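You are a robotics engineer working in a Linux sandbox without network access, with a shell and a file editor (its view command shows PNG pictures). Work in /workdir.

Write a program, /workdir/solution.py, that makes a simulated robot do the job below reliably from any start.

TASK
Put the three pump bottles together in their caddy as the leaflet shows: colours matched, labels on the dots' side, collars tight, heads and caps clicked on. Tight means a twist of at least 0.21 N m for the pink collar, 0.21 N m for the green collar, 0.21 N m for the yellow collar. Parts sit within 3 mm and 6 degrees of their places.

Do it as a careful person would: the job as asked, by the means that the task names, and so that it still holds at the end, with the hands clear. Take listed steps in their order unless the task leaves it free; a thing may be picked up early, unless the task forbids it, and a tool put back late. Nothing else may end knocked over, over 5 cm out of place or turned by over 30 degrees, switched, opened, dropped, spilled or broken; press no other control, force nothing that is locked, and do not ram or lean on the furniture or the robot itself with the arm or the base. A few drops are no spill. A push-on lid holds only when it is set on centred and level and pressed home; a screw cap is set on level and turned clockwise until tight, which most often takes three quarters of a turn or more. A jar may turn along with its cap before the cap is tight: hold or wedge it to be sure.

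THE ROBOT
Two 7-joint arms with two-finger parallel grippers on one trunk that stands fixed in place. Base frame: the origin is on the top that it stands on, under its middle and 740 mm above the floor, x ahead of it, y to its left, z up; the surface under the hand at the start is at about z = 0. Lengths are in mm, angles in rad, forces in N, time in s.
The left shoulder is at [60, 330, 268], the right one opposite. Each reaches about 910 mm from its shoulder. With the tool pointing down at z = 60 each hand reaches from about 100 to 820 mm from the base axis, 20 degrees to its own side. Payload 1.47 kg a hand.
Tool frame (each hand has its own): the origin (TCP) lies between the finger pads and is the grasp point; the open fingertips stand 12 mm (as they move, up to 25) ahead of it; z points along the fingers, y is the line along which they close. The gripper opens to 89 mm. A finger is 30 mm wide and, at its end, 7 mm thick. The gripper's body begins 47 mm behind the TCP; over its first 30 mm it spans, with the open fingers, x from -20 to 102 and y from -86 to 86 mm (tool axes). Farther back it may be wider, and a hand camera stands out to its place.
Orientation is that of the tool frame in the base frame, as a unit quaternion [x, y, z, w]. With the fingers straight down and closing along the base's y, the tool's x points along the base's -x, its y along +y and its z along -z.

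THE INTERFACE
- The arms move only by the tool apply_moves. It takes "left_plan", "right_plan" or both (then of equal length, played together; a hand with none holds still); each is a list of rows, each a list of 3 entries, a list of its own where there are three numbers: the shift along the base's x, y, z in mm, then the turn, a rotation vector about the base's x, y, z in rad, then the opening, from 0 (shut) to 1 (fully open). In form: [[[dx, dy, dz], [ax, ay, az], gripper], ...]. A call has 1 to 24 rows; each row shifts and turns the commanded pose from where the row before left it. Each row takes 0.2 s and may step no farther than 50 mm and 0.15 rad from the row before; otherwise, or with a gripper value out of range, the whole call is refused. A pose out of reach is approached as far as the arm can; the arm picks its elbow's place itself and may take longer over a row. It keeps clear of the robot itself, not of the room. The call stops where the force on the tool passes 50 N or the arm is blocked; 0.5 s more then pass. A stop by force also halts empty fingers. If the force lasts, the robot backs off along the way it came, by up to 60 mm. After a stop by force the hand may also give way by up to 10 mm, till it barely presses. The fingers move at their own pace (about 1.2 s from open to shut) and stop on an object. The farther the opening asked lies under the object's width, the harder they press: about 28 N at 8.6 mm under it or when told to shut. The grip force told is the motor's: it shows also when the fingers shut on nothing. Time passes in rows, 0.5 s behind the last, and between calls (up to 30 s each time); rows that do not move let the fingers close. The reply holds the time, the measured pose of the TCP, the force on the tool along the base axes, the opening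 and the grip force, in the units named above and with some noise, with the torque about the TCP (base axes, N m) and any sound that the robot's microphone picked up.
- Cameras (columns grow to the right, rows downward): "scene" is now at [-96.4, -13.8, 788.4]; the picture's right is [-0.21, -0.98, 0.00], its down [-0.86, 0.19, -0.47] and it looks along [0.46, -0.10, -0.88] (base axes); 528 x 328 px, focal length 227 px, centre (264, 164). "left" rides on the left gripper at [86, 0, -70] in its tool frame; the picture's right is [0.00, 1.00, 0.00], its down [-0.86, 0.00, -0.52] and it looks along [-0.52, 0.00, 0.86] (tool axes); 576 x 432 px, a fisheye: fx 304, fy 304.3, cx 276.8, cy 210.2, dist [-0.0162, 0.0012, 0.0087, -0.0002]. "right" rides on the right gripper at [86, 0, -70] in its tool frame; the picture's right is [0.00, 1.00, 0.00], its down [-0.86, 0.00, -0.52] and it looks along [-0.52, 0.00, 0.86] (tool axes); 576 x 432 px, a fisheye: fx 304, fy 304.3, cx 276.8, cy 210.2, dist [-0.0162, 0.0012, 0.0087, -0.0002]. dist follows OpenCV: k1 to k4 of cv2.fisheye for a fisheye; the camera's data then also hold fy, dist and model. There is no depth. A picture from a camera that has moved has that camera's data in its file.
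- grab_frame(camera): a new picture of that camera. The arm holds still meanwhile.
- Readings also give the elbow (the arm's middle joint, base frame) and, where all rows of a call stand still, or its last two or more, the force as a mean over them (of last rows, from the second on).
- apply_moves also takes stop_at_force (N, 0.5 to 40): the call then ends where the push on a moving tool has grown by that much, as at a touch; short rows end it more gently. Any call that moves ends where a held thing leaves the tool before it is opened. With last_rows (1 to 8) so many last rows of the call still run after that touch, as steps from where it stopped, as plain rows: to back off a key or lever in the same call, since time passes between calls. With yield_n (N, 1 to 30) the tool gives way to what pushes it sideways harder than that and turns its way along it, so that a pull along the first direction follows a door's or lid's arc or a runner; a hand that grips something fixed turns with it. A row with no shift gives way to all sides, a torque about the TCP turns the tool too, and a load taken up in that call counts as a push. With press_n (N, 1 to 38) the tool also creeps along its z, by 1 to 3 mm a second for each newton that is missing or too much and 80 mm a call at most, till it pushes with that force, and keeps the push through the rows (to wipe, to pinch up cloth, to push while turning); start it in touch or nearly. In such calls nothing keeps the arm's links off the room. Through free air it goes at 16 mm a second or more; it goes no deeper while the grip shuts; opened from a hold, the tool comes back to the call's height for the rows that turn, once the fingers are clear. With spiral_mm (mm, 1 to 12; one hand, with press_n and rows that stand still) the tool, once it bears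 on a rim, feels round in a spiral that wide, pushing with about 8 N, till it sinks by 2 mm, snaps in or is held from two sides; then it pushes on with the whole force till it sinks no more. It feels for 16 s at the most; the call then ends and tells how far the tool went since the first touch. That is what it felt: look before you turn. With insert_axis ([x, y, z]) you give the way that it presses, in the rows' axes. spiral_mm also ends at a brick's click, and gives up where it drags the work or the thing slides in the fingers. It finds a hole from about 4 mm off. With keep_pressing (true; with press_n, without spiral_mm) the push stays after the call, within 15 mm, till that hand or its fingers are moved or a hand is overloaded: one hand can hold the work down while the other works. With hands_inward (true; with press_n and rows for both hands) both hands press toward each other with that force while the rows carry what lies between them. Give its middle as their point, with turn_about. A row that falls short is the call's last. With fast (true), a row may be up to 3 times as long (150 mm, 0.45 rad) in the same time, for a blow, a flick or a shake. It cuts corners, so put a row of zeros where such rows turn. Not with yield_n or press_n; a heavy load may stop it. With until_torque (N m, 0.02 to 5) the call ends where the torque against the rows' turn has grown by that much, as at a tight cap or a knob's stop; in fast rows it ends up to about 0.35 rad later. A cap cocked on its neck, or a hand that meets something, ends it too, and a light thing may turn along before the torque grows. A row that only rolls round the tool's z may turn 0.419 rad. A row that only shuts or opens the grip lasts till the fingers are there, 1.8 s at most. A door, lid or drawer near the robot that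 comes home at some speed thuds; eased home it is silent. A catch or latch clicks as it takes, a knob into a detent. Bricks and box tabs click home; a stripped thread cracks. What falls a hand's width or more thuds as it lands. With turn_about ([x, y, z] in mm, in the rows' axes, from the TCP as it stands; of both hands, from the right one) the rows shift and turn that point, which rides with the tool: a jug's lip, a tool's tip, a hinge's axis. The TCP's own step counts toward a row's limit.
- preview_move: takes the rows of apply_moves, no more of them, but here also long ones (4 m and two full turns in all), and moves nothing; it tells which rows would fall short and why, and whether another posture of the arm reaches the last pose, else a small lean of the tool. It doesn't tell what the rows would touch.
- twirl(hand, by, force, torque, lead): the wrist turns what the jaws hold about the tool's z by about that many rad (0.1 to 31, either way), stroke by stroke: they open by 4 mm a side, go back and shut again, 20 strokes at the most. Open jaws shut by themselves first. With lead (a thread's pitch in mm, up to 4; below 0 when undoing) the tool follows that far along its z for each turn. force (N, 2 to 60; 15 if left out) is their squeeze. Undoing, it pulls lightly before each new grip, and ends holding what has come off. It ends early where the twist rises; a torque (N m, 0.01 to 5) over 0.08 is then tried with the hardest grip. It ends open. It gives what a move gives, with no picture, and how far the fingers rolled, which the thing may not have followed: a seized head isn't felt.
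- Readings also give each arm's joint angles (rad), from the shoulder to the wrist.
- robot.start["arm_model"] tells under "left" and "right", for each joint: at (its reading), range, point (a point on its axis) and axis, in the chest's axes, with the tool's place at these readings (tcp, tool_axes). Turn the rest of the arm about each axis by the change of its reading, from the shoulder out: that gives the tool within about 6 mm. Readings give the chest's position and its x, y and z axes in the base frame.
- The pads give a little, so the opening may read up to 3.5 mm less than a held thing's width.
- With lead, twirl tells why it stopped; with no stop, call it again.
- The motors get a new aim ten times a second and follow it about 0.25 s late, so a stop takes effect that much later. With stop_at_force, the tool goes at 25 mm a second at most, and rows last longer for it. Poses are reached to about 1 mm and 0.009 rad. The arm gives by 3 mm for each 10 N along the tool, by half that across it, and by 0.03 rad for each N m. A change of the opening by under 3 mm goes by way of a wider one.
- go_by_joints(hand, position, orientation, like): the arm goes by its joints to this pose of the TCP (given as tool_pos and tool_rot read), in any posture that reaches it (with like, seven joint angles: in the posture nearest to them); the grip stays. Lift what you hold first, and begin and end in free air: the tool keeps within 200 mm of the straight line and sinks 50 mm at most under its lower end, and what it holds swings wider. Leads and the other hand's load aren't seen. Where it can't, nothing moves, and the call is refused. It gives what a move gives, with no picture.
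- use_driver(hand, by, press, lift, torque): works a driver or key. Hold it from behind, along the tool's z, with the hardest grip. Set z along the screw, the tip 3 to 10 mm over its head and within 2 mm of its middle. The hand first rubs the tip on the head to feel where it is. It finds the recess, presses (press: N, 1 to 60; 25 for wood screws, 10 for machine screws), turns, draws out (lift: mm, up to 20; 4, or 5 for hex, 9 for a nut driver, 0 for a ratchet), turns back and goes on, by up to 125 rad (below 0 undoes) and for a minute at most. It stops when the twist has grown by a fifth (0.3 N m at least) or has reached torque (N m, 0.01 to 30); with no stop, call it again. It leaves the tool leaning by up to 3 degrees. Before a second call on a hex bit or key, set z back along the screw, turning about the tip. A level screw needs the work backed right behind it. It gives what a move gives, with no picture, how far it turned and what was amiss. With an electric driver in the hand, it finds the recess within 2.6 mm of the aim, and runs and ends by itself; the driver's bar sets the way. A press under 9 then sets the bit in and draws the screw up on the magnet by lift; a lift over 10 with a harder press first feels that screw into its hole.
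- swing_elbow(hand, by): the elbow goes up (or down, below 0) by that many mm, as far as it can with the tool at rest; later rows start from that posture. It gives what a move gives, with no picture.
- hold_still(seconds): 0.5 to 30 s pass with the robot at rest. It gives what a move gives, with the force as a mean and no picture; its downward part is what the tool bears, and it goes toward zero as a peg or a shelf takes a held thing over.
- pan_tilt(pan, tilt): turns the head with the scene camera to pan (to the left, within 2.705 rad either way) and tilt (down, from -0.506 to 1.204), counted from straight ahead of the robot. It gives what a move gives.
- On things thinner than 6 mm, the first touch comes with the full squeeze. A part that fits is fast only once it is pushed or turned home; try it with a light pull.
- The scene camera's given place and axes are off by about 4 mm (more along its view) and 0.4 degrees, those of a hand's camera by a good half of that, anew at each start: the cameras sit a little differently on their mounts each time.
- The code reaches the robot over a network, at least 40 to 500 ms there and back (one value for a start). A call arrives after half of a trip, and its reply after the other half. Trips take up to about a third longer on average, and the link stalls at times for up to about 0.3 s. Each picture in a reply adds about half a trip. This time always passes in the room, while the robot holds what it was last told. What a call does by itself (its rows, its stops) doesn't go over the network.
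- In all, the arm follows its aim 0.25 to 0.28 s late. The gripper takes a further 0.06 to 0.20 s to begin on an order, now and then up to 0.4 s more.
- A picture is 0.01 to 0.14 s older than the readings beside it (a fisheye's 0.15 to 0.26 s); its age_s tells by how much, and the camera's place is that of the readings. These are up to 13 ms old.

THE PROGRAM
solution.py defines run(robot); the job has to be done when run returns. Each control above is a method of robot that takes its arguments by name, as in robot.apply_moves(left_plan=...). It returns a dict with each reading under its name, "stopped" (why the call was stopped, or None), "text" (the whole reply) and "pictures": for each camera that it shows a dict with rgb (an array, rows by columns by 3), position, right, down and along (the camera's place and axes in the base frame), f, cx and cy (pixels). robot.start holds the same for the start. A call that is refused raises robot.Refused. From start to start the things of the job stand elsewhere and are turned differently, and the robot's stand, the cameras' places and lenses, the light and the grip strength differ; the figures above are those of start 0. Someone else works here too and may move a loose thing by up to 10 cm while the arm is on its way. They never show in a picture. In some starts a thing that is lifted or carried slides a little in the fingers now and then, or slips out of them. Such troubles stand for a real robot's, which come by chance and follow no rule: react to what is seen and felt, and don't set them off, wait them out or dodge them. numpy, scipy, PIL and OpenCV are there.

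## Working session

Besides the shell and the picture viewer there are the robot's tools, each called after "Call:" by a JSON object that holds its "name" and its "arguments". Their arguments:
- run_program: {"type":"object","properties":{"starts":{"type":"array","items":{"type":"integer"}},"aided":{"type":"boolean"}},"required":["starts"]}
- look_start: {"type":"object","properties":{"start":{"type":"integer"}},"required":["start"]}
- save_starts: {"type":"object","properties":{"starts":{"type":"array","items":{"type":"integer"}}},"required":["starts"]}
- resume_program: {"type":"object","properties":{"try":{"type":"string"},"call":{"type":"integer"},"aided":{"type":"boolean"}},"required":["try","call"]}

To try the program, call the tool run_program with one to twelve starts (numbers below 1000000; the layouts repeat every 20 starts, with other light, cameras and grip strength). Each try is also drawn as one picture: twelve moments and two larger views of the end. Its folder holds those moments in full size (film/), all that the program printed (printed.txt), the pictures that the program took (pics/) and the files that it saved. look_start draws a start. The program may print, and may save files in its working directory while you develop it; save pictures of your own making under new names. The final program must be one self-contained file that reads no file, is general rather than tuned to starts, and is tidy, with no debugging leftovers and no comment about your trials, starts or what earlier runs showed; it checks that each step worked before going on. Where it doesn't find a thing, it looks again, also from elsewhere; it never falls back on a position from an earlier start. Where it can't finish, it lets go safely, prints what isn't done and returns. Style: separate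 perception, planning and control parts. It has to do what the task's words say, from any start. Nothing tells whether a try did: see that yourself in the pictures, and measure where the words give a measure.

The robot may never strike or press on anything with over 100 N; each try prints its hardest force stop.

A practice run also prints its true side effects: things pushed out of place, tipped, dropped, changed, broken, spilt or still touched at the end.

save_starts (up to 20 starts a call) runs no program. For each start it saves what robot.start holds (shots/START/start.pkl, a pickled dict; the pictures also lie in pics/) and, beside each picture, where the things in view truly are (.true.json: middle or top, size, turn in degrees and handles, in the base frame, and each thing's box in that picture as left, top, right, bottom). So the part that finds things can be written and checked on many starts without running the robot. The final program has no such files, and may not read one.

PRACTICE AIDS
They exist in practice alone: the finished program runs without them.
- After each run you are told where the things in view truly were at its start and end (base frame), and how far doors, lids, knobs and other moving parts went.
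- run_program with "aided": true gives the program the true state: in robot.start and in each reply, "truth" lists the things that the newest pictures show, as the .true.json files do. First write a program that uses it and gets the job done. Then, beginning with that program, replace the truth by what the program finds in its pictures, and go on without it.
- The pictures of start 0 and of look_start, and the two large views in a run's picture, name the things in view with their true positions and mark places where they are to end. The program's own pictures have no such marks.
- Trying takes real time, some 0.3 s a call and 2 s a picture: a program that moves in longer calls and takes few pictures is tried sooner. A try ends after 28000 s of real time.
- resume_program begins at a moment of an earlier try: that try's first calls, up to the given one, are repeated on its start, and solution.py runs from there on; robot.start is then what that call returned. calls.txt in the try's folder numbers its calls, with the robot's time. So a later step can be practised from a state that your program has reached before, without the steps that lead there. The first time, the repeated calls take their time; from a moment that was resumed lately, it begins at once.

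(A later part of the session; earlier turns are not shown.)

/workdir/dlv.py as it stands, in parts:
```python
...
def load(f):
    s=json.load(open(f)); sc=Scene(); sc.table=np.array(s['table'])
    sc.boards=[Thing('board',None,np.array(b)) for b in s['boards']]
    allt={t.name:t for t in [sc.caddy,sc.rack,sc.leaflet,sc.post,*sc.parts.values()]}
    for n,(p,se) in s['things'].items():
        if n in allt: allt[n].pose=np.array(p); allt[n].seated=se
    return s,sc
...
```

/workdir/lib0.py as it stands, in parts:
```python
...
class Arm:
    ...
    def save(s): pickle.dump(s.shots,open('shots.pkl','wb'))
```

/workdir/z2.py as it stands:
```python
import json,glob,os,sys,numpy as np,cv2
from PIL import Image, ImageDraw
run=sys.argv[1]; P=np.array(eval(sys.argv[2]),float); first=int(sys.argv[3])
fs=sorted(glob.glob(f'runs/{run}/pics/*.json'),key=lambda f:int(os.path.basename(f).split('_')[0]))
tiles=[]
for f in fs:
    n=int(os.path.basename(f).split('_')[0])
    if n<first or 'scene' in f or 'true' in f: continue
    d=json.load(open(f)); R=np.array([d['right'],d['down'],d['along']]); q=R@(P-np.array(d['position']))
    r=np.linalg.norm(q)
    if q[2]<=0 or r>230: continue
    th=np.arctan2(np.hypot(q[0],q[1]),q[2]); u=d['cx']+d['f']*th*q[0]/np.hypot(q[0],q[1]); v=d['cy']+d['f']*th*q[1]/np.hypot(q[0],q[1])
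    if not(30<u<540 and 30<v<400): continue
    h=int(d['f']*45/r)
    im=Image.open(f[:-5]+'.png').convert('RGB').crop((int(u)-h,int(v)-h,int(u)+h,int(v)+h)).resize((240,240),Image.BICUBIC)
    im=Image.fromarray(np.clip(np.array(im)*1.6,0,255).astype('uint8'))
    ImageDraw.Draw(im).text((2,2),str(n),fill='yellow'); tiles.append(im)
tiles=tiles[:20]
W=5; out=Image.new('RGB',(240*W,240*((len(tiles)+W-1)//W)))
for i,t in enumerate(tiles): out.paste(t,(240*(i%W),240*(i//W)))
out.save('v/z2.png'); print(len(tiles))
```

```bash
cd /workdir; sed -n 330,640p src/c_perception.py
```

```text
        return lattice(np.arange(near, far, step), np.arange(right, left, step), [z])[:, :, 0]

    def walls(self):
        """The x of the back wall and the y of the side wall, on the safe side."""
        return self.table[1, 0] - 8, self.table[0, 1] - SIDE_WALL_GAP + 8

    def things(self, without=()):
        """All things whose place is known, except the boards."""
        things = [self.caddy, self.leaflet, self.rack, self.post, *self.parts.values()]
        names = [thing.name for thing in without]
        return [thing for thing in things if thing.pose is not None and thing.name not in names]

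    def moved(self, thing, pose):
        """Notes that the earlier pictures no longer hold for the thing."""
        thing.pose, thing.since = pose, self.view_count

    def lose(self, part, place):
        """Notes that the part has to be looked for, beginning at the place."""
        self.moved(part, None)
        part.last_place = place

    def seat(self, part):
        """The part's pose in the finished set, centred on what it goes onto."""
        seat = self.caddy.pose @ make_pose((POCKETS[part.colour], 0, SEAT_HEIGHTS[part.kind]))
        base = self.parts["pump" if part.kind == "head" else "bottle", part.colour]
        if base.seated and base is not part:
            seat[:2, 3] = base.pose[:2, 3]
        return seat

    def loose_parts(self):
        return [part for part in self.parts.values() if part.pose is not None and not part.seated]

    def foresee(self, part):
        """A copy of the scene in which the parts that come before this one are seated."""
        future = copy.copy(self)
        future.parts = {key: copy.copy(each) for key, each in self.parts.items()}
        for each in itertools.takewhile(lambda each: each.name != part.name, future.parts.values()):
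            each.pose, each.seated = future.seat(each), True
        return future

    def views_of(self, thing, count=6):
        """The nearest pictures that show the thing where it is now."""
        middle = thing.middle
        views = [view for view in self.views if view.number >= thing.since and view.project(middle)[1]]
        return sorted(views, key=lambda view: norm(view.eye - middle))[:count]

    def supports(self, place):
        """The heights of the surfaces on which something near the place may rest."""
        outside = min(((abs(to_inner(board.pose, place)) - board.shape.blocks[0].half)[:2].max()
                       for board in self.boards), default=math.inf)
        heights = [0.0] * int(outside > -30) + [BOARD_HEIGHT] * int(outside < 30)
        if self.caddy.pose is not None and self.caddy.solid.distance(place[None] * [1, 1, 0])[0] < 5:
            heights += [SEAT_HEIGHTS["bottle"], CADDY_HEIGHT]
        return heights

    # -- Fitting outlines to edges

    def edges(self, thing, views, reach):
        others = self.things([thing])
        twins = Solid.union(other.solid for other in others if thing.colour and other.colour == thing.colour)
        boards = [board.shape.solid.at(shifted(board.pose, Z * -1.5)) for board in self.boards]
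        solid = Solid.union([other.solid for other in others] + boards)
        return [find_edges(thing, view, solid, twins, reach) for view in views]

    def fit(self, jobs, reaches, calibrate=False):
        """Moves things, and if asked the cameras too, till their outlines lie on edges in the pictures.

        Each job is a thing with its views and its prior.
        """
        cameras = list(self.cameras.values()) if calibrate else []
        size = 6 * (len(jobs) + len(cameras))
        for reach in reaches:
            stiffness, pull, rows = np.zeros((size, size)), np.zeros(size), []
            for index, (thing, views, prior) in enumerate(jobs):
                own = slice(6 * index, 6 * index + 6)
                axes = np.kron(np.eye(2), prior.axes)
                stiffness[own, own] = axes / np.square(prior.spread) @ axes.T
                pull[own] = np.concatenate([to_outer(prior.anchor, thing.shape.middle) - thing.middle,
                                            difference(prior.anchor, thing.pose)[1]])
                for view, edges in zip(views, self.edges(thing, views, reach)):
                    slopes = np.zeros((len(edges.offsets), size))
                    slopes[:, own] = edge_slopes(edges, thing.middle)
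                    if calibrate:
                        start = 6 * (len(jobs) + cameras.index(view.camera))
                        to_camera = np.kron(np.eye(2), view.pose[:3, :3])
                        slopes[:, start:start + 6] = -edge_slopes(edges, view.eye) @ to_camera
                    rows.append((slopes, edges.offsets, edge_weights(edges, thing)))
            for index, camera in enumerate(cameras, len(jobs)):
                own = slice(6 * index, 6 * index + 6)
                stiffness[own, own] = np.diag(np.repeat([3.0, 0.005], 3) ** -2)
                pull[own] = np.concatenate(difference(np.eye(4), camera.offset))
            if not rows:
                return
            step = robust_step(*map(np.concatenate, zip(*rows)), stiffness, pull, 0.5 + reach / 2).reshape(-1, 6)
            for (thing, _, _), change in zip(jobs, step):
                thing.pose = shifted(turned(thing.pose, change[3:], thing.middle), change[:3])
            for camera, change in zip(cameras, step[len(jobs):]):
                camera.offset = camera.offset @ make_pose(change[:3], turn(change[3:]))

    def quality(self, thing, views):
        """The share of the thing's visible outline that lies on edges in the pictures."""
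        edges = self.edges(thing, views, 3)
        on_edge = sum(np.exp(-(each.offsets / 1.3) ** 2).sum() for each in edges)
        return on_edge / (sum(each.expected for each in edges) + 5)

    def mark_score(self, thing, pose, views, marks=None):
        """How well the pictures show labels, nozzles, rims and holes where this pose puts them."""
        others = Solid.union(other.solid for other in self.things([thing]))
        body = thing.shape.solid.only([0]).at(pose)
        score = 0.0
        for mark in marks or thing.shape.marks:
            name = thing.colour if mark.layer == "tint" else mark.layer
            points = to_outer(pose, mark.points)
            total, weight = 0.0, 0.04
            for view in views:
                pixels, seen = view.project(points)
                towards = view.eye - points
                if mark.normals is None:
                    weights = np.isinf(body.first_hit(view.eye, points, 1.5)) * 1.0
                else:
                    weights = np.maximum((mark.normals @ pose[:3, :3].T * unit(towards)).sum(1) - 0.2, 0)
                weights *= seen * (250 / norm(towards)) ** 2
                if not weights.any():
                    continue
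                weights *= Solid.union([others, view.robot_solid]).first_hit(view.eye, points) > 1
                values = view.layer(name, view.colours(pixels[None]))[0]
                if mark.reference is not None:
                    reference = view.project(to_outer(pose, mark.reference))[0]
                    values = values - view.layer(name, view.colours(reference[None]))[0]
                total += (weights * np.clip(values - mark.threshold, -0.25, 0.25)).mean()
                weight += weights.mean()
            score += mark.gain * total / weight
        return score

    def label_score(self, bottle, pose, views):
        return self.mark_score(bottle, pose, views, bottle.shape.marks[:1])

    def choose_lookalike(self, thing):
        """Turns the thing to the one among its like poses that its marks speak for.

        Gives their score, and its lead over the best pose that is turned clearly otherwise.
        """
        views = self.views_of(thing, 30 if thing.kind == "bottle" else 4)
        poses = [thing.pose @ lookalike for lookalike in thing.shape.lookalikes]
        scores = [self.mark_score(thing, pose, views) + 0.4 * (pose[2, 2] > 0.5) for pose in poses]
        thing.pose = poses[np.argmax(scores)]
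        rivals = [score for score, pose in zip(scores, poses) if np.trace(pose[:3, :3].T @ thing.pose[:3, :3]) < 2.2]
        return max(scores), max(scores) - max(rivals, default=-1.0)

    def resting_heights(self, thing, place, rotation):
        """The heights at which the part's lowest point may be; an upright pump can only hang."""
        if thing.kind == "pump" and rotation[2, 2] > 0.95:
            return [RACK_HEIGHT + thing.shape.vertices[:, 2].min()]
        return self.supports(place) if place[2] < RACK_HEIGHT else []

    def resting_prior(self, thing, lean=0.27, gap=4.5):
        """The prior for a part that stands or lies flat on a surface, if it is within that lean and gap over one."""
        shape, rotation = thing.shape, thing.pose[:3, :3]
        up = rotation[2]
        lying_round = thing.kind != "bottle" and abs(up[2]) < 0.7
        flat = unit(up * [1, 1, 0]) if lying_round else np.round(up / abs(up).max() * 0.51)
        correction = np.cross(rotation @ flat, Z)
        if norm(correction) > lean:
            return None
        pose = turned(thing.pose, correction, thing.middle)
        solid_vertices = shape.blocks[0].corners if thing.kind == "head" else shape.vertices
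        bottom = to_outer(pose, solid_vertices)[:, 2].min()
        rise = min((height - bottom for height in self.resting_heights(thing, thing.middle, rotation)),
                   key=abs, default=math.inf)
        if not -gap < rise < 3 * gap:
            return None
        along = unit(pose[:3, 2] * [1, 1, 0]) if lying_round else X
        axes = np.column_stack([along, np.cross(Z, along), Z])
        return Prior(shifted(pose, Z * rise), axes, [15, 15, 0.1, 0.3 if lying_round else 0.002, 0.002, 0.3])

    def refine(self, part, reaches=(5, 3, 2)):
        """Fits a loose part to the pictures that show it."""
        views = self.views_of(part)
        sway = 0.01 if part.kind == "pump" and tilt_of(part.pose) < 0.1 else 0.3
        self.fit([(part, views, loose_prior(part.pose, angle=sway))], reaches)
        marks, lead = self.choose_lookalike(part)
        self.fit([(part, views, loose_prior(part.pose, angle=sway))], (2, 2))
        sunk = min(self.supports(part.middle)) - to_outer(part.pose, part.shape.vertices)[:, 2].min()
        quality, prior = self.quality(part, views) - 0.04 * max(sunk - 2, 0), self.resting_prior(part)
        fits = [Fit(quality + 0.05 * marks, quality, lead, part.pose)]
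        if prior and views:
            sight = sum(unit(view.eye - part.middle) for view in views)
            rise = part.at(prior.anchor).middle[2] - part.middle[2]
            part.pose = shifted(prior.anchor, sight * [1, 1, 0] * rise / sight[2])
            self.fit([(part, views, prior)], (3, 2, 2))
            quality = self.quality(part, views)
            fits.append(Fit(quality + 0.05 * marks + 0.08, quality, lead, part.pose))
        best = max(fits, key=lambda fit: fit.merit)
        part.pose = best.pose
        return best

    # -- Finding things

    def evidence(self, thing, views, trust=True):
        """For each view, where it shows the thing's colour and how much each pixel counts.

        With trust, the other things are taken to be where they were last seen.
        """
        known = [other for other in self.things([thing]) if trust and other.kind not in ("leaflet", "post")]
        twins = [other for other in known if other.colour == thing.colour]
        big = [other.solid for other in self.things() if other.kind in ("leaflet", "post")]
        triples = []
        for view in views:
            values = np.clip(view.layer(thing.colour) / thing.shape.tint * 3 - 0.9, 0, 1)
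            weights = view.free_pixels(Solid.union([view.robot_solid, *big])) * ~view.cover(twins)
            triples.append((view, values, weights * np.where(view.cover(known), 0.3 + 0.7 * values, 1)))
        return triples

    def candidate_places(self, thing, evidence, near):
        """The places at which the pictures agree most on a patch of the thing's colour and size."""
        heights = [{"bottle": 25, "cap": 25, "pump": RACK_HEIGHT + 8}.get(thing.kind, 11)]
        if near is not None:
            heights += [CADDY_HEIGHT + 10] + [8] * (thing.kind == "pump")
        radius = {"bottle": 22, "cap": 17, "collar": 13}.get(thing.kind, 7) / 4
        found = []
        for height in heights:
            grid = self.table_grid(4, height)
            votes = vote(evidence, grid)
            scores = ndimage.gaussian_filter(votes, radius / 2)
            scores -= 0.6 * ndimage.gaussian_filter(votes, radius * 1.8)
            if near is not None:
                scores *= 1 / (1 + (norm((grid - near)[..., :2]) / 400) ** 2)
            found += [(scores[index], grid[index]) for index in peaks(scores, 3, 9)]
        found.sort(key=lambda entry: -entry[0])
        return [place for score, place in found[:3] if score > max(0.08, 0.5 * found[0][0])]

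    def find(self, part, near=None):
        """Searches the pictures that still hold for the part, and gives the best fit."""
        fits = [NO_FIT if part.pose is None else self.refine(part)]
        views = [view for view in self.views if view.number >= part.since]
        evidence = self.evidence(part, views)
        matches = []
        for place in self.candidate_places(part, evidence, near):
            shown = [triple for triple in evidence if triple[0].project(place)[1]]
            matches += match_template(shown, part, place,
                                      lambda rotation: self.resting_heights(part, place, rotation))
        matches.sort(key=lambda match: -match[0])
        for score, pose in matches[:7]:
            if score > 0.75 * matches[0][0]:
                part.pose = pose
                fits.append(self.refine(part, (6, 4, 3, 2)))
        best = max(fits, key=lambda fit: fit.merit)
        if best.pose is not None and best.quality < 0.6 and (part.kind != "pump" or tilt_of(best.pose) > 0.1):
            for twist in np.vstack([np.eye(3), -np.eye(3)]) * [0.2, 0.2, 0.4]:
                part.pose = best.pose @ turned(np.eye(4), twist, part.shape.middle)
                fits.append(self.refine(part, (9, 7, 5, 4, 3, 2)))
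            best = max(fits, key=lambda fit: fit.merit)
        part.pose = best.pose if best.quality > FAIR_FIT else None
        return best

    def learn_table_colour(self):
        grid = self.table_grid(12, 0).reshape(-1, 3)
        for camera in self.cameras.values():
            logs = []
            for view in (view for view in self.views if view.camera is camera):
                pixels, seen = view.project(grid)
                seen &= view.robot_solid.first_hit(view.eye, grid) > 1
                logs.append(np.log(view.colours(pixels[None])[0][seen] + 1.0))
            logs = np.vstack(logs)
            camera.balance(np.exp(np.median(logs - logs[:, 1:2], 0) + np.median(logs[:, 1])))

    def find_table(self):
        """Finds the table's edges, which also tell where the walls are."""
        grid = lattice(np.arange(-260, 860, 4), np.arange(-1060, 860, 4), [0])[:, :, 0]
        evidence = [(view, view.layer("luma"), view.free_pixels(view.robot_solid)) for view in self.views]
        luma = vote(evidence, grid, 0.01)
        corner = grid[0, 0, :2].copy()
        for axis, cells in enumerate((TABLE_SIZE // 4).astype(int)):
            slopes = ndimage.gaussian_filter1d(luma, 1, axis, order=1)
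            steps = abs(np.clip(slopes, -0.08, 0.08).mean(1 - axis))
            corner[axis] += 4 * np.argmax(steps[:-cells] + steps[cells:])
        self.table = np.array([corner, corner + TABLE_SIZE])

    def find_leaflet(self):
        """Finds the leaning sheet from its print: the plane that holds most of the raised features."""
        points = triangulate_features(self.views)
        points = points[(points[:, 2] > 25) & (points[:, 2] < 275) & (abs(points[:, 0] - 550) < 250)]
        feet = points - points[:, 2:] * LEAFLET_SHEET[:3, 2] / LEAFLET_SHEET[2, 2]
        best, best_angle = feet[:0], 0.0
        for angle in np.arange(-0.3, 0.3, 0.01):
            depths = feet @ level(angle)
            for depth in np.arange(300, 700, 3):
                if (abs(depths - depth) < 5).sum() > len(best):
                    best, best_angle = feet[abs(depths - depth) < 5], angle
        if len(best) >= 15:
            axes = turn(Z * best_angle)
            depths, sides = (best @ axes)[:, :2].T
            sides = max((sides[(sides >= start) & (sides < start + 420)] for start in sides), key=len)
            middle = [np.median(depths), (sides.min() + sides.max()) / 2, 0]
            self.leaflet.pose = make_pose(axes @ middle, axes)
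            views = self.views_of(self.leaflet, 10)
            play = max(210 - np.ptp(sides) / 2, 4)
            poses = [self.leaflet.pose @ make_pose(Y * side) for side in np.arange(-play, play, 2)]
            self.leaflet.pose = max(poses, key=lambda pose: self.quality(self.leaflet.at(pose), views))

    def caddy_guesses(self, views):
        """Poses of the caddy at which the pictures show the rims of three pockets."""
        evidence = []
        for view in views:
            luma = view.layer("luma")
            detail = np.clip(luma - cv2.GaussianBlur(luma, (0, 0), 6), -0.2, 0.2)
            evidence.append((view, detail, view.free_pixels(view.robot_solid)))
        grid = self.table_grid(2.5, CADDY_HEIGHT, 60)
        relief = vote(evidence, grid, 1.5).astype(np.float32)
        span = np.arange(-44, 45) * 2.5
        pockets = Solid.of(self.caddy.shape.contours[1:])
```

```bash
cd /workdir; sed -n 640,900p src/c_perception.py; cat off.py
```

```text
        pockets = Solid.of(self.caddy.shape.contours[1:])
        scores = []
        for angle in circle(72)[:36]:
            flat = lattice(span, span, [CADDY_HEIGHT]).reshape(-1, 3) @ turn(Z * angle)
            inside = Solid(pockets.frames, pockets.halves + Z * 50, pockets.radii).distance(flat)
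            kernel = (np.sign(inside) * (abs(inside) < 6)).reshape(len(span), -1)
            scores.append(cv2.filter2D(relief, -1, kernel - (kernel != 0) * kernel.sum() / abs(kernel).sum()))
        return [make_pose(grid[row, column] * [1, 1, 0], turn(Z * circle(72)[index]))
                for index, row, column in peaks(np.array(scores), 3, 9)]

    def find_caddy(self):
        """Finds the empty caddy, whichever way round; gives the quality."""
        caddy, results = self.caddy, []
        for caddy.pose in self.caddy_guesses(self.views):
            views = self.views_of(caddy, 8)
            self.fit([(caddy, views, upright_prior(caddy.pose))], (6, 4, 3))
            results.append((self.quality(caddy, views), caddy.pose))
        quality, caddy.pose = max(results, key=lambda result: result[0])
        return quality

    def dots_score(self, pose):
        """How strongly the pictures show the three dots where this pose of the caddy puts them."""
        score = 0.0
        for colour, x in POCKETS.items():
            dot = to_outer(pose, [[x, -38, 20]])
            others = Solid.union(part.solid for part in self.things([self.caddy]))
            total, weight = 0.0, 0.1
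            for view in self.views_of(self.caddy, 20):
                pixels, seen = view.project(dot)
                facing = -pose[:3, 1] @ unit(view.eye - dot[0]) - 0.2
                if seen[0] and facing > 0 and Solid.union([others, view.robot_solid]).first_hit(view.eye, dot) > 1:
                    total += facing * (min(view.layer(colour, view.colours(pixels[None]))[0, 0], 0.3) - 0.1)
                    weight += facing
            score += total / weight
        return score

    def orient_caddy(self):
        """Turns the caddy's frame so that the dots face its -y; gives the lead over the other way."""
        poses = [self.caddy.pose, self.caddy.pose @ make_pose(rotation=turn(Z * math.pi))]
        scores = [self.dots_score(pose) for pose in poses]
        self.caddy.pose = poses[np.argmax(scores)]
        return abs(scores[0] - scores[1])

    def find_boards(self):
        self.boards = []
        wood = Thing("board", "wood")
        grid = self.table_grid(5, BOARD_HEIGHT)
        votes = vote(self.evidence(wood, self.views), grid)
        scores = ndimage.uniform_filter(votes, 49, mode="constant")
        for index in peaks(scores, 2, 60):
            if scores[index] > 0.35:
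                board = Thing("board", "wood", make_pose(grid[index] * [1, 1, 0]))
                self.fit([(board, self.views_of(board, 8), upright_prior(board.pose))], (14, 10, 7, 5, 3, 2))
                self.boards.append(board)

    def find_rack(self):
        """The rack is where the pumps hang in a row; two of them are enough to tell."""
        fits = [self.find(self.parts["pump", colour]) for colour in COLOURS]
        feet = [fit.pose[:3, 3] * [1, 1, 0] for fit in fits if fit.quality > NO_MATCH]
        options = []
        for first, second in itertools.permutations(feet, 2):
            for pitches in (1, 2):
                if abs(norm(second - first) - pitches * RACK_PITCH) < 7:
                    pose = make_pose(first + (second - first) / pitches, turn(Z * (heading(second - first) + TAU / 4)))
                    rack = self.rack.at(pose)
                    filled = (norm(np.array(feet) - pose[:3, 3]) < RACK_PITCH + 7).sum()
                    options.append((filled + pitches / 20 + self.quality(rack, self.views_of(rack)), pose))
        self.rack.pose = max(options, key=lambda option: option[0], default=(0, None))[1]

    def find_furniture(self):
        """Finds everything but the loose parts; gives the first thing that is missing, if any."""
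        if len({view.camera for view in self.views}) < len(self.cameras):
            return self.caddy
        self.learn_table_colour()
        self.find_table()
        if self.find_caddy() > NO_MATCH:
            self.calibrate()
        if self.quality(self.caddy, self.views_of(self.caddy, 8)) < FAIR_FIT:
            return self.caddy
        self.find_table()
        self.find_leaflet()
        self.find_boards()
        self.find_rack()
        return next((thing for thing in (self.rack, self.leaflet) if thing.pose is None), None)

    def find_parts(self):
        """Finds the loose parts, the big ones first so that they are not mistaken for the small."""
        for kind in ("bottle", "pump", "cap", "collar", "head"):
            for colour in COLOURS:
                part = self.parts[kind, colour]
                if not part.seated:
                    self.find(part, part.last_place)

    def calibrate(self):
        """Learns how the cameras sit on their mounts from the caddy and the parts that rest flat."""
        jobs = [(self.caddy, self.views_of(self.caddy, 24), upright_prior(self.caddy.pose))]
        for part in self.parts.values():
            prior = part.pose is not None and part.kind in ("bottle", "collar") and self.resting_prior(part, 0.02, 1.0)
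            if prior:
                jobs.append((part, self.views_of(part, 10), prior))
        self.fit(jobs, (5, 3, 2, 2), calibrate=True)

    # -- Keeping up with changes

    def still_there(self, part, first):
        """Whether the pictures from that number on show the part where it is believed to be.

        None if they do not tell.
        """
        trial = part.at(part.pose)
        trial.since = first
        views = self.views_of(trial)
        if sum(edges.expected for edges in self.edges(trial, views, 2)) < 25:
            return None
        self.refine(trial, (7, 5, 3, 2))
        quality = self.quality(trial, views)
        if quality > FAIR_FIT:
            return all(norm(np.cross(trial.middle - part.middle, unit(view.eye - part.middle))) < 4 for view in views)
        return None if quality > NO_MATCH else False

    def update(self, part, first):
        """Fits the part anew, forgetting the pictures before that number if it has moved since."""
        if part.pose is not None:
            part.last_place = part.middle
            if self.still_there(part, first) is False:
                part.since = max(part.since, first)
        return self.find(part, part.last_place)

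    def update_neighbours(self, part, place, first):
        """Looks in the newest pictures for other parts near a place that are not where they were."""
        for other in self.loose_parts():
            if other is not part and norm((other.middle - place)[:2]) < 260 and self.still_there(other, first) is False:
                trial = other.at(None)
                trial.since = first
                if self.find(trial, other.middle).quality > GOOD_FIT and norm(trial.middle - other.middle) < 130:
                    other.pose, other.since = trial.pose, first

    def seated_parts(self, kinds=STEPS, colours=COLOURS):
        return [part for part in self.parts.values() if part.seated and part.kind in kinds and part.colour in colours]

    def follow(self, things, riders, views, reaches=(5, 3, 2), play=1.5, least=NO_MATCH):
        """Shifts and turns upright things as one, with their riders, till they fit the pictures.

        Tells whether one of them then has more than the least quality; if none has, nothing moves.
        """
        poses = [thing.pose for thing in things + riders]
        pivot, stiffness, total = things[0].middle, np.diag(np.array([play, play, 0.3]) ** -2), np.zeros(3)
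        for reach in reaches:
            rows = [(edge_slopes(edges, pivot)[:, [0, 1, 5]], edges.offsets, edge_weights(edges, thing))
                    for thing in things for edges in self.edges(thing, views, reach)]
            step = robust_step(*map(np.concatenate, zip(*rows)), stiffness, -total, 0.5 + reach / 2)
            total += step
            for thing in things + riders:
                thing.pose = shifted(turned(thing.pose, Z * step[2], pivot), step * [1, 1, 0])
        if any(self.quality(thing, views) > least for thing in things):
            return True
        for thing, pose in zip(things + riders, poses):
            thing.pose = pose
        return False

    def follow_set(self, views):
        """Fits the caddy together with its bottles; tells whether the pictures show them."""
        things, riders = [self.caddy] + self.seated_parts(STEPS[:1]), self.seated_parts(STEPS[1:])
        return any(self.follow(things, riders, views, reaches, 15.0, FAIR_FIT)
                   for reaches in ((5, 3, 2), (14, 10, 7, 5, 3, 2)))

    def follow_base(self, part, views):
        """Fits what the part goes onto, within its play in the set; tells whether that is in its place."""
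        if part.kind == "bottle":
            self.follow([self.caddy], self.seated_parts(), views, least=FAIR_FIT)
            return True
        bottle, *stack = self.seated_parts(colours=[part.colour])
        in_place = self.follow([bottle], stack, views)
        if part.kind == "head":
            self.follow(stack[:1], [], views, least=FAIR_FIT)
        return in_place

    def is_raised(self, bottle, views, lift):
        """Whether the pictures show a seated bottle well above its seat, by up to the lift, rather than in it."""
        rises = np.arange(6, lift + 3)
        raised = max(self.quality(bottle.at(shifted(bottle.pose, Z * rise)), views) for rise in rises)
        return raised > self.quality(bottle, views) + 0.1

    def place_set(self, pose):
        """Puts the caddy there, with the parts that it holds in their seats."""
        self.caddy.pose = pose
        for part in self.seated_parts():
            part.pose = self.seat(part)

    def find_set(self, first):
        """Finds the caddy anew by its pockets or its bottles, in the pictures from that number on."""
        caddy, old = self.caddy, self.caddy.pose
        caddy.since = first
        views = [view for view in self.views if view.number >= first]
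        guesses = [pose if pose[:3, 0] @ old[:3, 0] > 0 else pose @ make_pose(rotation=turn(Z * math.pi))
                   for pose in self.caddy_guesses(views)]
        places = [(POCKETS[bottle.colour], place * [1, 1, 0]) for bottle in self.seated_parts(STEPS[:1])
                  for place in self.candidate_places(bottle, self.evidence(bottle, views, False), bottle.middle)]
        for (x, place), (next_x, next_place) in itertools.combinations(places, 2):
            if next_x > x and abs(norm(next_place - place) - (next_x - x)) < 15:
                along = unit(next_place - place)
                guesses.append(make_pose(place - x * along, turn(Z * heading(along))))
        results = [(NO_MATCH, old)]
        for guess in [old] + guesses:
            self.place_set(guess)
            nearest = self.views_of(caddy, 8)
            if nearest and self.follow_set(nearest):
                things = [caddy] + self.seated_parts(STEPS[:1])
                results.append((np.mean([self.quality(thing, nearest) for thing in things]), caddy.pose))
        self.place_set(max(results, key=lambda result: result[0])[1])

    def rests_in_seat(self, part):
        """Whether a part that needs no fastening is already where it belongs."""
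        shift, rotation = difference(part.pose, self.seat(part))
        angle = tilt_of(part.pose) if part.kind == "pump" else norm(rotation)
        return part.kind in ("bottle", "pump") and norm(shift) < 3 and angle < 0.09

    def seat_offset(self, part, views):
        """The part's Offset from its seat, or None if the pictures do not show it there."""
        seat = self.seat(part)
        trial = part.at(seat)
        spin = 0.15 if part.kind == "head" else 0.01
        self.fit([(trial, views, Prior(seat, np.eye(3), [0.4, 0.4, 6, 0.03, 0.03, spin]))], (12, 8, 5, 3, 2, 2))
        if self.quality(trial, views) < FAIR_FIT:
            return None
        shift, rotation = difference(trial.pose, seat)
        return Offset(shift[2], norm(rotation[:2]), rotation[2])

    def fit_hold(self, part, tool, hold, view, spin):
        """The part's pose in the tool frame, where it may have slid or have turned about its axis by about spin.

        One camera tells distance poorly, so the part is taken to have stayed put unless the picture speaks against it.
        A long part may also have slid so far that it dangles by its end.
        """
        anchor = tool @ hold
        along = anchor[:3, 2] if abs(hold[1, 2]) < 0.5 else tool[:3, 2]
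        axes = np.column_stack([np.cross(tool[:3, 1], along), tool[:3, 1], along])
        slant = norm(np.cross(along, tool[:3, 2]))

        def attempt(slide, across, lengthwise, swing, reaches, dangle=0.0):
            trial = part.at(turned(shifted(anchor, along * slide), tool[:3, 1] * dangle, to_outer(tool, Z * 15)))
            self.fit([(trial, [view], Prior(trial.pose, axes, [across, 0.3, lengthwise, 0.006, swing, spin]))], reaches)
            return self.quality(trial, [view]), trial

        firm_quality, firm = attempt(0, 0.8, 0.25, 0.01, (5, 3, 2))
        play = (0.2 if part.kind == "pump" else 1.0) + 5 * slant
        swing = 0.02 + 0.2 * slant * (part.kind not in ("collar", "head"))
        fits = [attempt(0, play, 6, swing, (20, 14, 9, 6, 4, 3, 2))]
        fits += [attempt(slide, play, 2, swing, (4, 3, 2)) for slide in (-9, -6, -3, 0, 3, 6, 9)]
        free_quality, free = max(fits, key=lambda fit: fit[0])
        if part.kind in ("bottle", "cap") and max(firm_quality, free_quality) < GOOD_FIT:
            down = -math.copysign(1, along @ (Z - tool[:3, 2]))
            fits = [attempt(down * slide, 4, 4, 0.15, (10, 7, 4, 3, 2), dangle)
                    for slide in (14, 22, 30) for dangle in np.arange(-0.75, 0.8, 0.25)]
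            quality, dangling = max(fits, key=lambda fit: fit[0])
            if quality > max(firm_quality, free_quality) + 0.15:
                return inverse(tool) @ dangling.pose
        slid = free_quality > firm_quality + 0.15 or norm(firm.middle - part.at(anchor).middle) > 1.8
        return inverse(tool) @ (free if slid else firm).pose
import pickle,time,sys,os
os.environ['OPENBLAS_NUM_THREADS']='1'
exec(''.join(open('/workdir/src/'+f).read() for f in sorted(os.listdir('/workdir/src')) if f[0] in 'abcd' and f.endswith('.py')))
cv2.setNumThreads(1)
from sh import mosaic
np.set_printoptions(precision=2,suppress=True,linewidth=200)
STARTS=(100,101,103,104,105,106,110,111,112,113,117,119)
_st=pickle.load(open('/workdir/shots/3/start.pkl','rb'))
KIN={h:Kinematics(_st['arm_model'][h],make_pose(_st['chest position'])) for h in HANDS}
TN={'bottle':'bottle','pump':'pump','collar':'collar','head':'pump head','cap':'travel cap'}
def rsolid(r,hand,p):
    S=[]
    for h in HANDS:
        T=make_pose(r[h+'_tool_pos'],Rotation.from_quat(r[h+'_tool_rot']).as_matrix())
        S+=[Solid.of(finger_blocks(r[h+'_grip_width'])+(HAND_BODY+HAND_CAMERA if h!=hand else [])).at(T),Solid.of(KIN[h].blocks(np.array(r[h+'_joint angles'])))]
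    return Solid.union(S)
def addv(sc,shots,f):
    for n,h,p,_,r in shots:
        if f(n): v=sc.add_view(h,p,rsolid(r,h,p)); v.name=n
def tcentre(th):
    c={'bottle':[0,0,53],'pump':[0,0,-33.5],'collar':[0,0,9],'head':[0,-3,7.5],'cap':[0,0,32],'caddy':[0,0,20]}[th.kind]; return to_outer(th.pose,c)
def err(th,T):
    t=T.get((th.colour+' '+TN[th.kind]) if th.colour else 'bottle caddy')
    if th.pose is None: return 'LOST',True
    e=tcentre(th)-t['centre']; tl=np.degrees(tilt_of(th.pose))-t['tilt']; y=np.degrees(wrap(heading(th.pose[:3,0])-np.radians(t['yaw']))) if th.kind in('bottle','head','caddy') and t['tilt']<5 else 0
    return f'{e} tilt {t["tilt"]}{tl:+.0f} yaw{y:+.0f}',(norm(e)>2.2 or abs(tl)>5 or abs(y)>(12 if th.kind=='head' else 3))
def draw(th,v,sc,px=300,reach=3,pad=14):
    P=outline(th,v)[0]; uv=v.project(P)[0]; c=(uv.max(0)+uv.min(0))/2; k=px/(np.ptp(uv,axis=0).max()+pad); A=np.array([[k,0,px/2-k*c[0]],[0,k,px/2-k*c[1]]])
    im=cv2.warpAffine(np.clip(v.image[...,::-1]*1.4,0,255).astype(np.uint8),A,(px,px),flags=cv2.INTER_CUBIC)
    f=lambda uv,col:[cv2.circle(im,(int(round(p[0])),int(round(p[1]))),1,col,-1) for p in uv@A[:,:2].T+A[:,2]]
    f(uv,(255,255,0)); e=sc.edges(th,[v],reach)[0]
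    if len(e.offsets): f(v.project(e.points+e.normals/norm(e.normals)[:,None]**2*e.offsets[:,None])[0],(0,0,255))
    cv2.putText(im,f'{th.name} {getattr(v,"name",v.number)}',(3,12),0,.45,(0,255,255)); return im
```

```bash
cd /workdir; ls runs/036_start261/pics/*.png | wc -l; sed -i 's/r>230/r>float(sys.argv[4])/; s/tiles=tiles\[:20\]/tiles=tiles[-25:]/; s/\*45\/r/*float(sys.argv[5])\/r/' z2.py; python3 z2.py 036_start261 "[194,317,19]" 0 450 130; cp v/z2.png v/z2a.png; cat runs/036_start261/pics/$(ls runs/036_start261/pics | grep json | tail -1)
```

```text
181
25
{"position": [300.1, 187.9, 201.8], "right": [0.0037, 1.0, 0.0027], "down": [0.932, -0.0024, -0.3624], "along": [-0.3624, 0.004, -0.932], "f": 304.0, "cx": 276.8, "cy": 210.2, "fy": 304.3, "dist": [-0.0162, 0.0012, 0.0087, -0.0002], "model": "fisheye", "age_s": 0.206}
```

View /workdir/v/z2a.png

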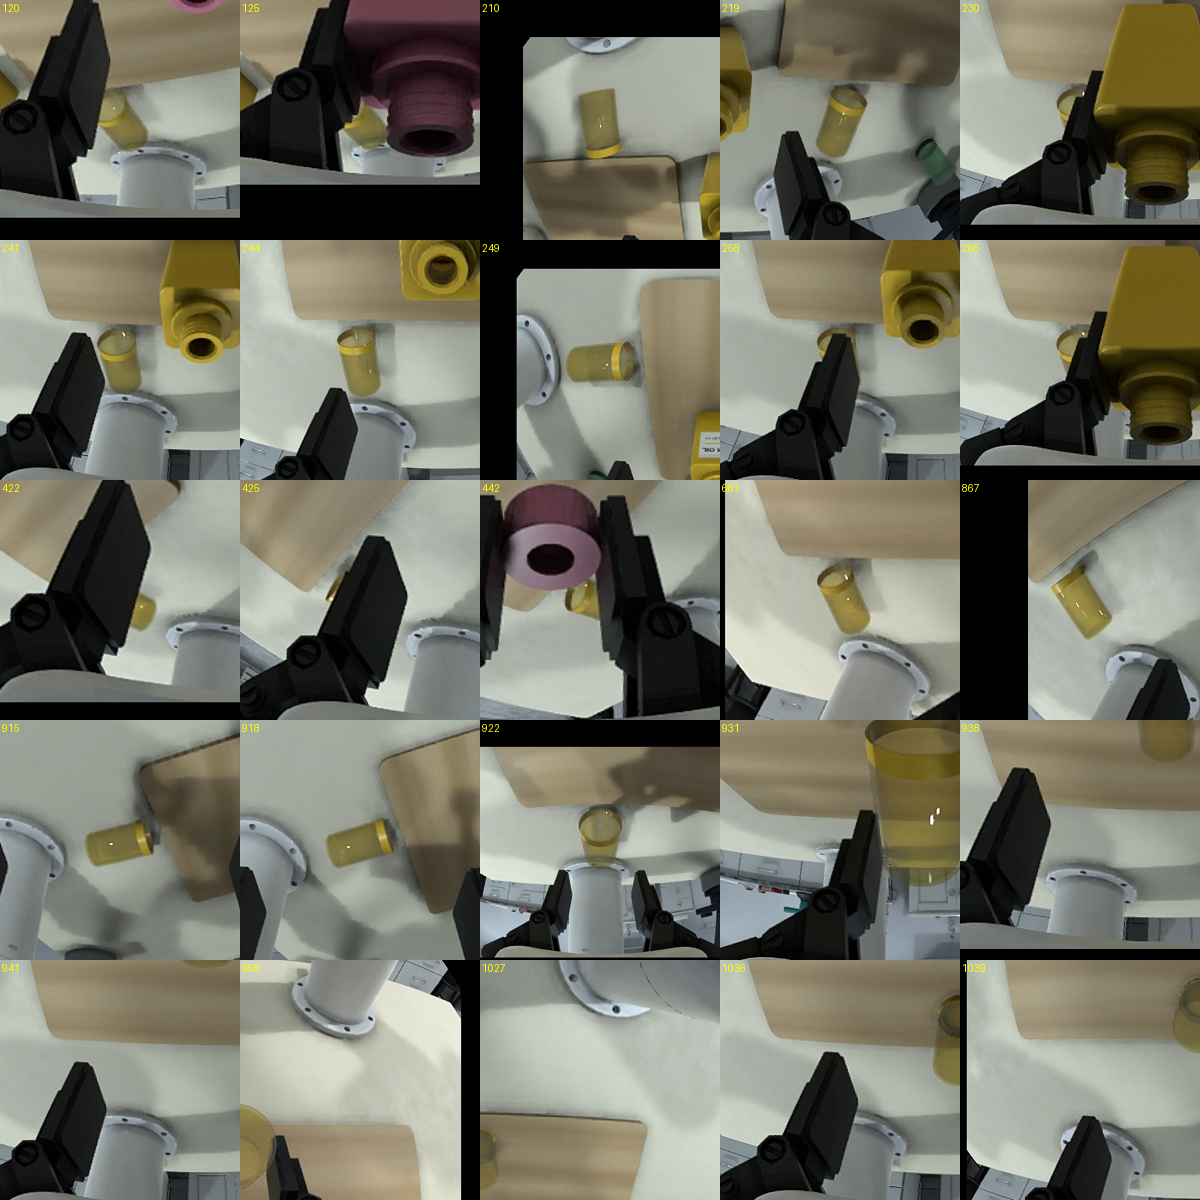

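```bash
cd /workdir; python3 z2.py 036_start261 "[320,400,40]" 930 520 90; cp v/z2.png v/z2a.png; ls runs/036_start261/pics/ | grep png | sort -n | tail -45 | tr '\n' ' '; grep -n "TINT\|tint" src/b_models.py
```

```text
7
758_right.png 761_right.png 766_right.png 769_right.png 775_right.png 781_right.png 784_right.png 787_right.png 790_right.png 812_right.png 817_right.png 820_right.png 823_right.png 827_right.png 833_right.png 836_right.png 839_right.png 842_right.png 859_right.png 867_left.png 870_left.png 876_left.png 882_left.png 885_left.png 888_left.png 891_left.png 909_left.png 915_left.png 918_left.png 922_left.png 931_left.png 938_left.png 941_left.png 950_right.png 958_right.png 1027_left.png 1031_left.png 1036_left.png 1039_left.png 1044_left.png 1053_left.png 1056_left.png 1059_left.png 1062_left.png 1091_left.png 31:    def __init__(self, blocks, contours=None, tint=0.5, marks=(), spins=1, flips=False, spacing=3.0):
36:        self.tint = tint
58:                        marks=[Mark(label, -Y, "tint", -4.0, 0.25), Mark(ring(7, 100, 8), None, "tint", 8.0, 0.25)]),
65:                      marks=[Mark(nozzle, None, "tint", 4.0, 0.15),
68:        "cap": Shape([disc(19.3, 0, 63), disc(20.0, 0, 8)], tint=0.2, flips=True,
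69:                     marks=[Mark(ring(20, 4), ring(1, 0), "tint", 4.0, 0.0, ring(19.3, 16))]),
72:        "board": Shape([box((-120, 120), (-125, 125), (0, BOARD_HEIGHT), 10.0)], tint=0.17, spacing=5.0,
```

View /workdir/v/z2a.png

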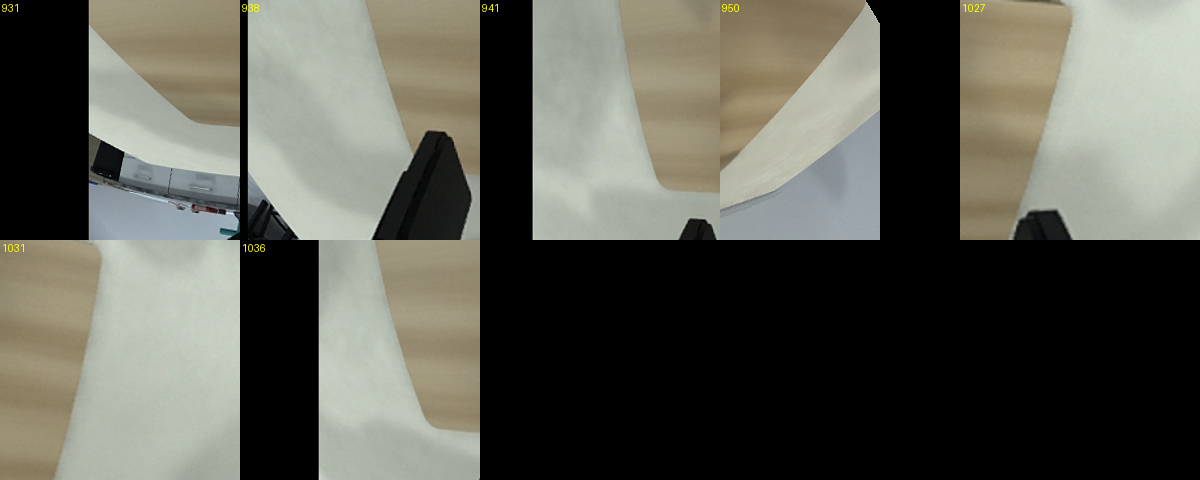

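```bash
cd /workdir; python3 - <<'EOF'
from PIL import Image, ImageDraw
import glob,json
ns=[931,938,941,950,958,1027,1031,1036,1039,1044,1053,1056]
out=Image.new('RGB',(432*3,324*4))
for i,n in enumerate(ns):
    f=glob.glob(f'runs/036_start261/pics/{n}_*.png')[0]
    im=Image.open(f).convert('RGB').resize((432,324)); d=json.load(open(f[:-4]+'.json'))
    ImageDraw.Draw(im).text((2,2),f"{n} {d['position']}",fill='red'); out.paste(im,(432*(i%3),324*(i//3)))
out.save('v/z2a.png')
EOF
sed -n '875,975p' runs/036_start261/calls.txt | awk '{printf "%s:%s:%s ", $1,$2,substr($4,1,4)}'; ls runs/036_start261/pics | grep -c png; grep -c grab runs/036_start261/calls.txt
```

```text
875:1664.4:appl 876:1665.4:appl 877:1665.6:grab 878:1667.0:appl 879:1668.0:appl 880:1668.2:grab 881:1673.5:appl 882:1675.4:go_b 883:1677.3:go_b 884:1680.0:go_b 885:1682.2:go_b 886:1684.3:appl 887:1688.5:appl 888:1689.5:appl 889:1689.7:grab 890:1692.3:appl 891:1693.5:appl 892:1694.8:appl 893:1695.9:appl 894:1699.5:appl 895:1700.4:appl 896:1700.6:grab 897:1701.7:appl 898:1703.6:appl 899:1705.5:appl 900:1706.8:appl 901:1707.9:appl 902:1709.9:appl 903:1710.9:appl 904:1711.9:appl 905:1712.9:appl 906:1714.2:appl 907:1715.3:appl 908:1716.3:appl 909:1717.2:appl 910:1718.3:appl 911:1719.6:appl 912:1720.7:appl 913:1721.8:appl 914:1722.8:appl 915:1723.7:appl 916:1724.7:appl 917:1725.7:appl 918:1726.8:appl 919:1727.8:appl 920:1728.9:appl 921:1729.9:appl 922:1730.8:appl 923:1731.8:appl 924:1732.8:appl 925:1733.7:appl 926:1734.7:appl 927:1735.7:appl 928:1736.6:appl 929:1737.8:appl 930:1739.0:appl 931:1740.0:appl 932:1741.0:appl 933:1742.0:appl 934:1743.0:appl 935:1744.3:appl 936:1745.3:appl 937:1746.2:appl 938:1747.2:appl 939:1748.3:appl 940:1749.3:appl 941:1750.4:appl 942:1751.4:appl 943:1752.3:appl 944:1753.3:appl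 945:1754.3:appl 946:1755.2:appl 947:1756.2:appl 948:1757.3:appl 949:1758.2:appl 950:1759.2:appl 951:1760.2:appl 952:1761.1:appl 953:1763.4:appl 954:1764.7:appl 955:1766.2:appl 956:1767.6:appl 957:1769.0:appl 958:1776.4:appl 959:1778.7:go_b 960:1780.9:go_b 961:1783.4:go_b 962:1785.2:go_b 963:1786.5:appl 964:1787.4:appl 965:1787.6:grab 966:1790.0:appl 967:1790.9:appl 968:1791.1:grab 969:1793.7:appl 970:1798.0:go_b 971:1799.9:appl 972:1800.8:appl 973:1801.1:grab 974:1802.6:appl 975:1803.5:appl 181
178
```

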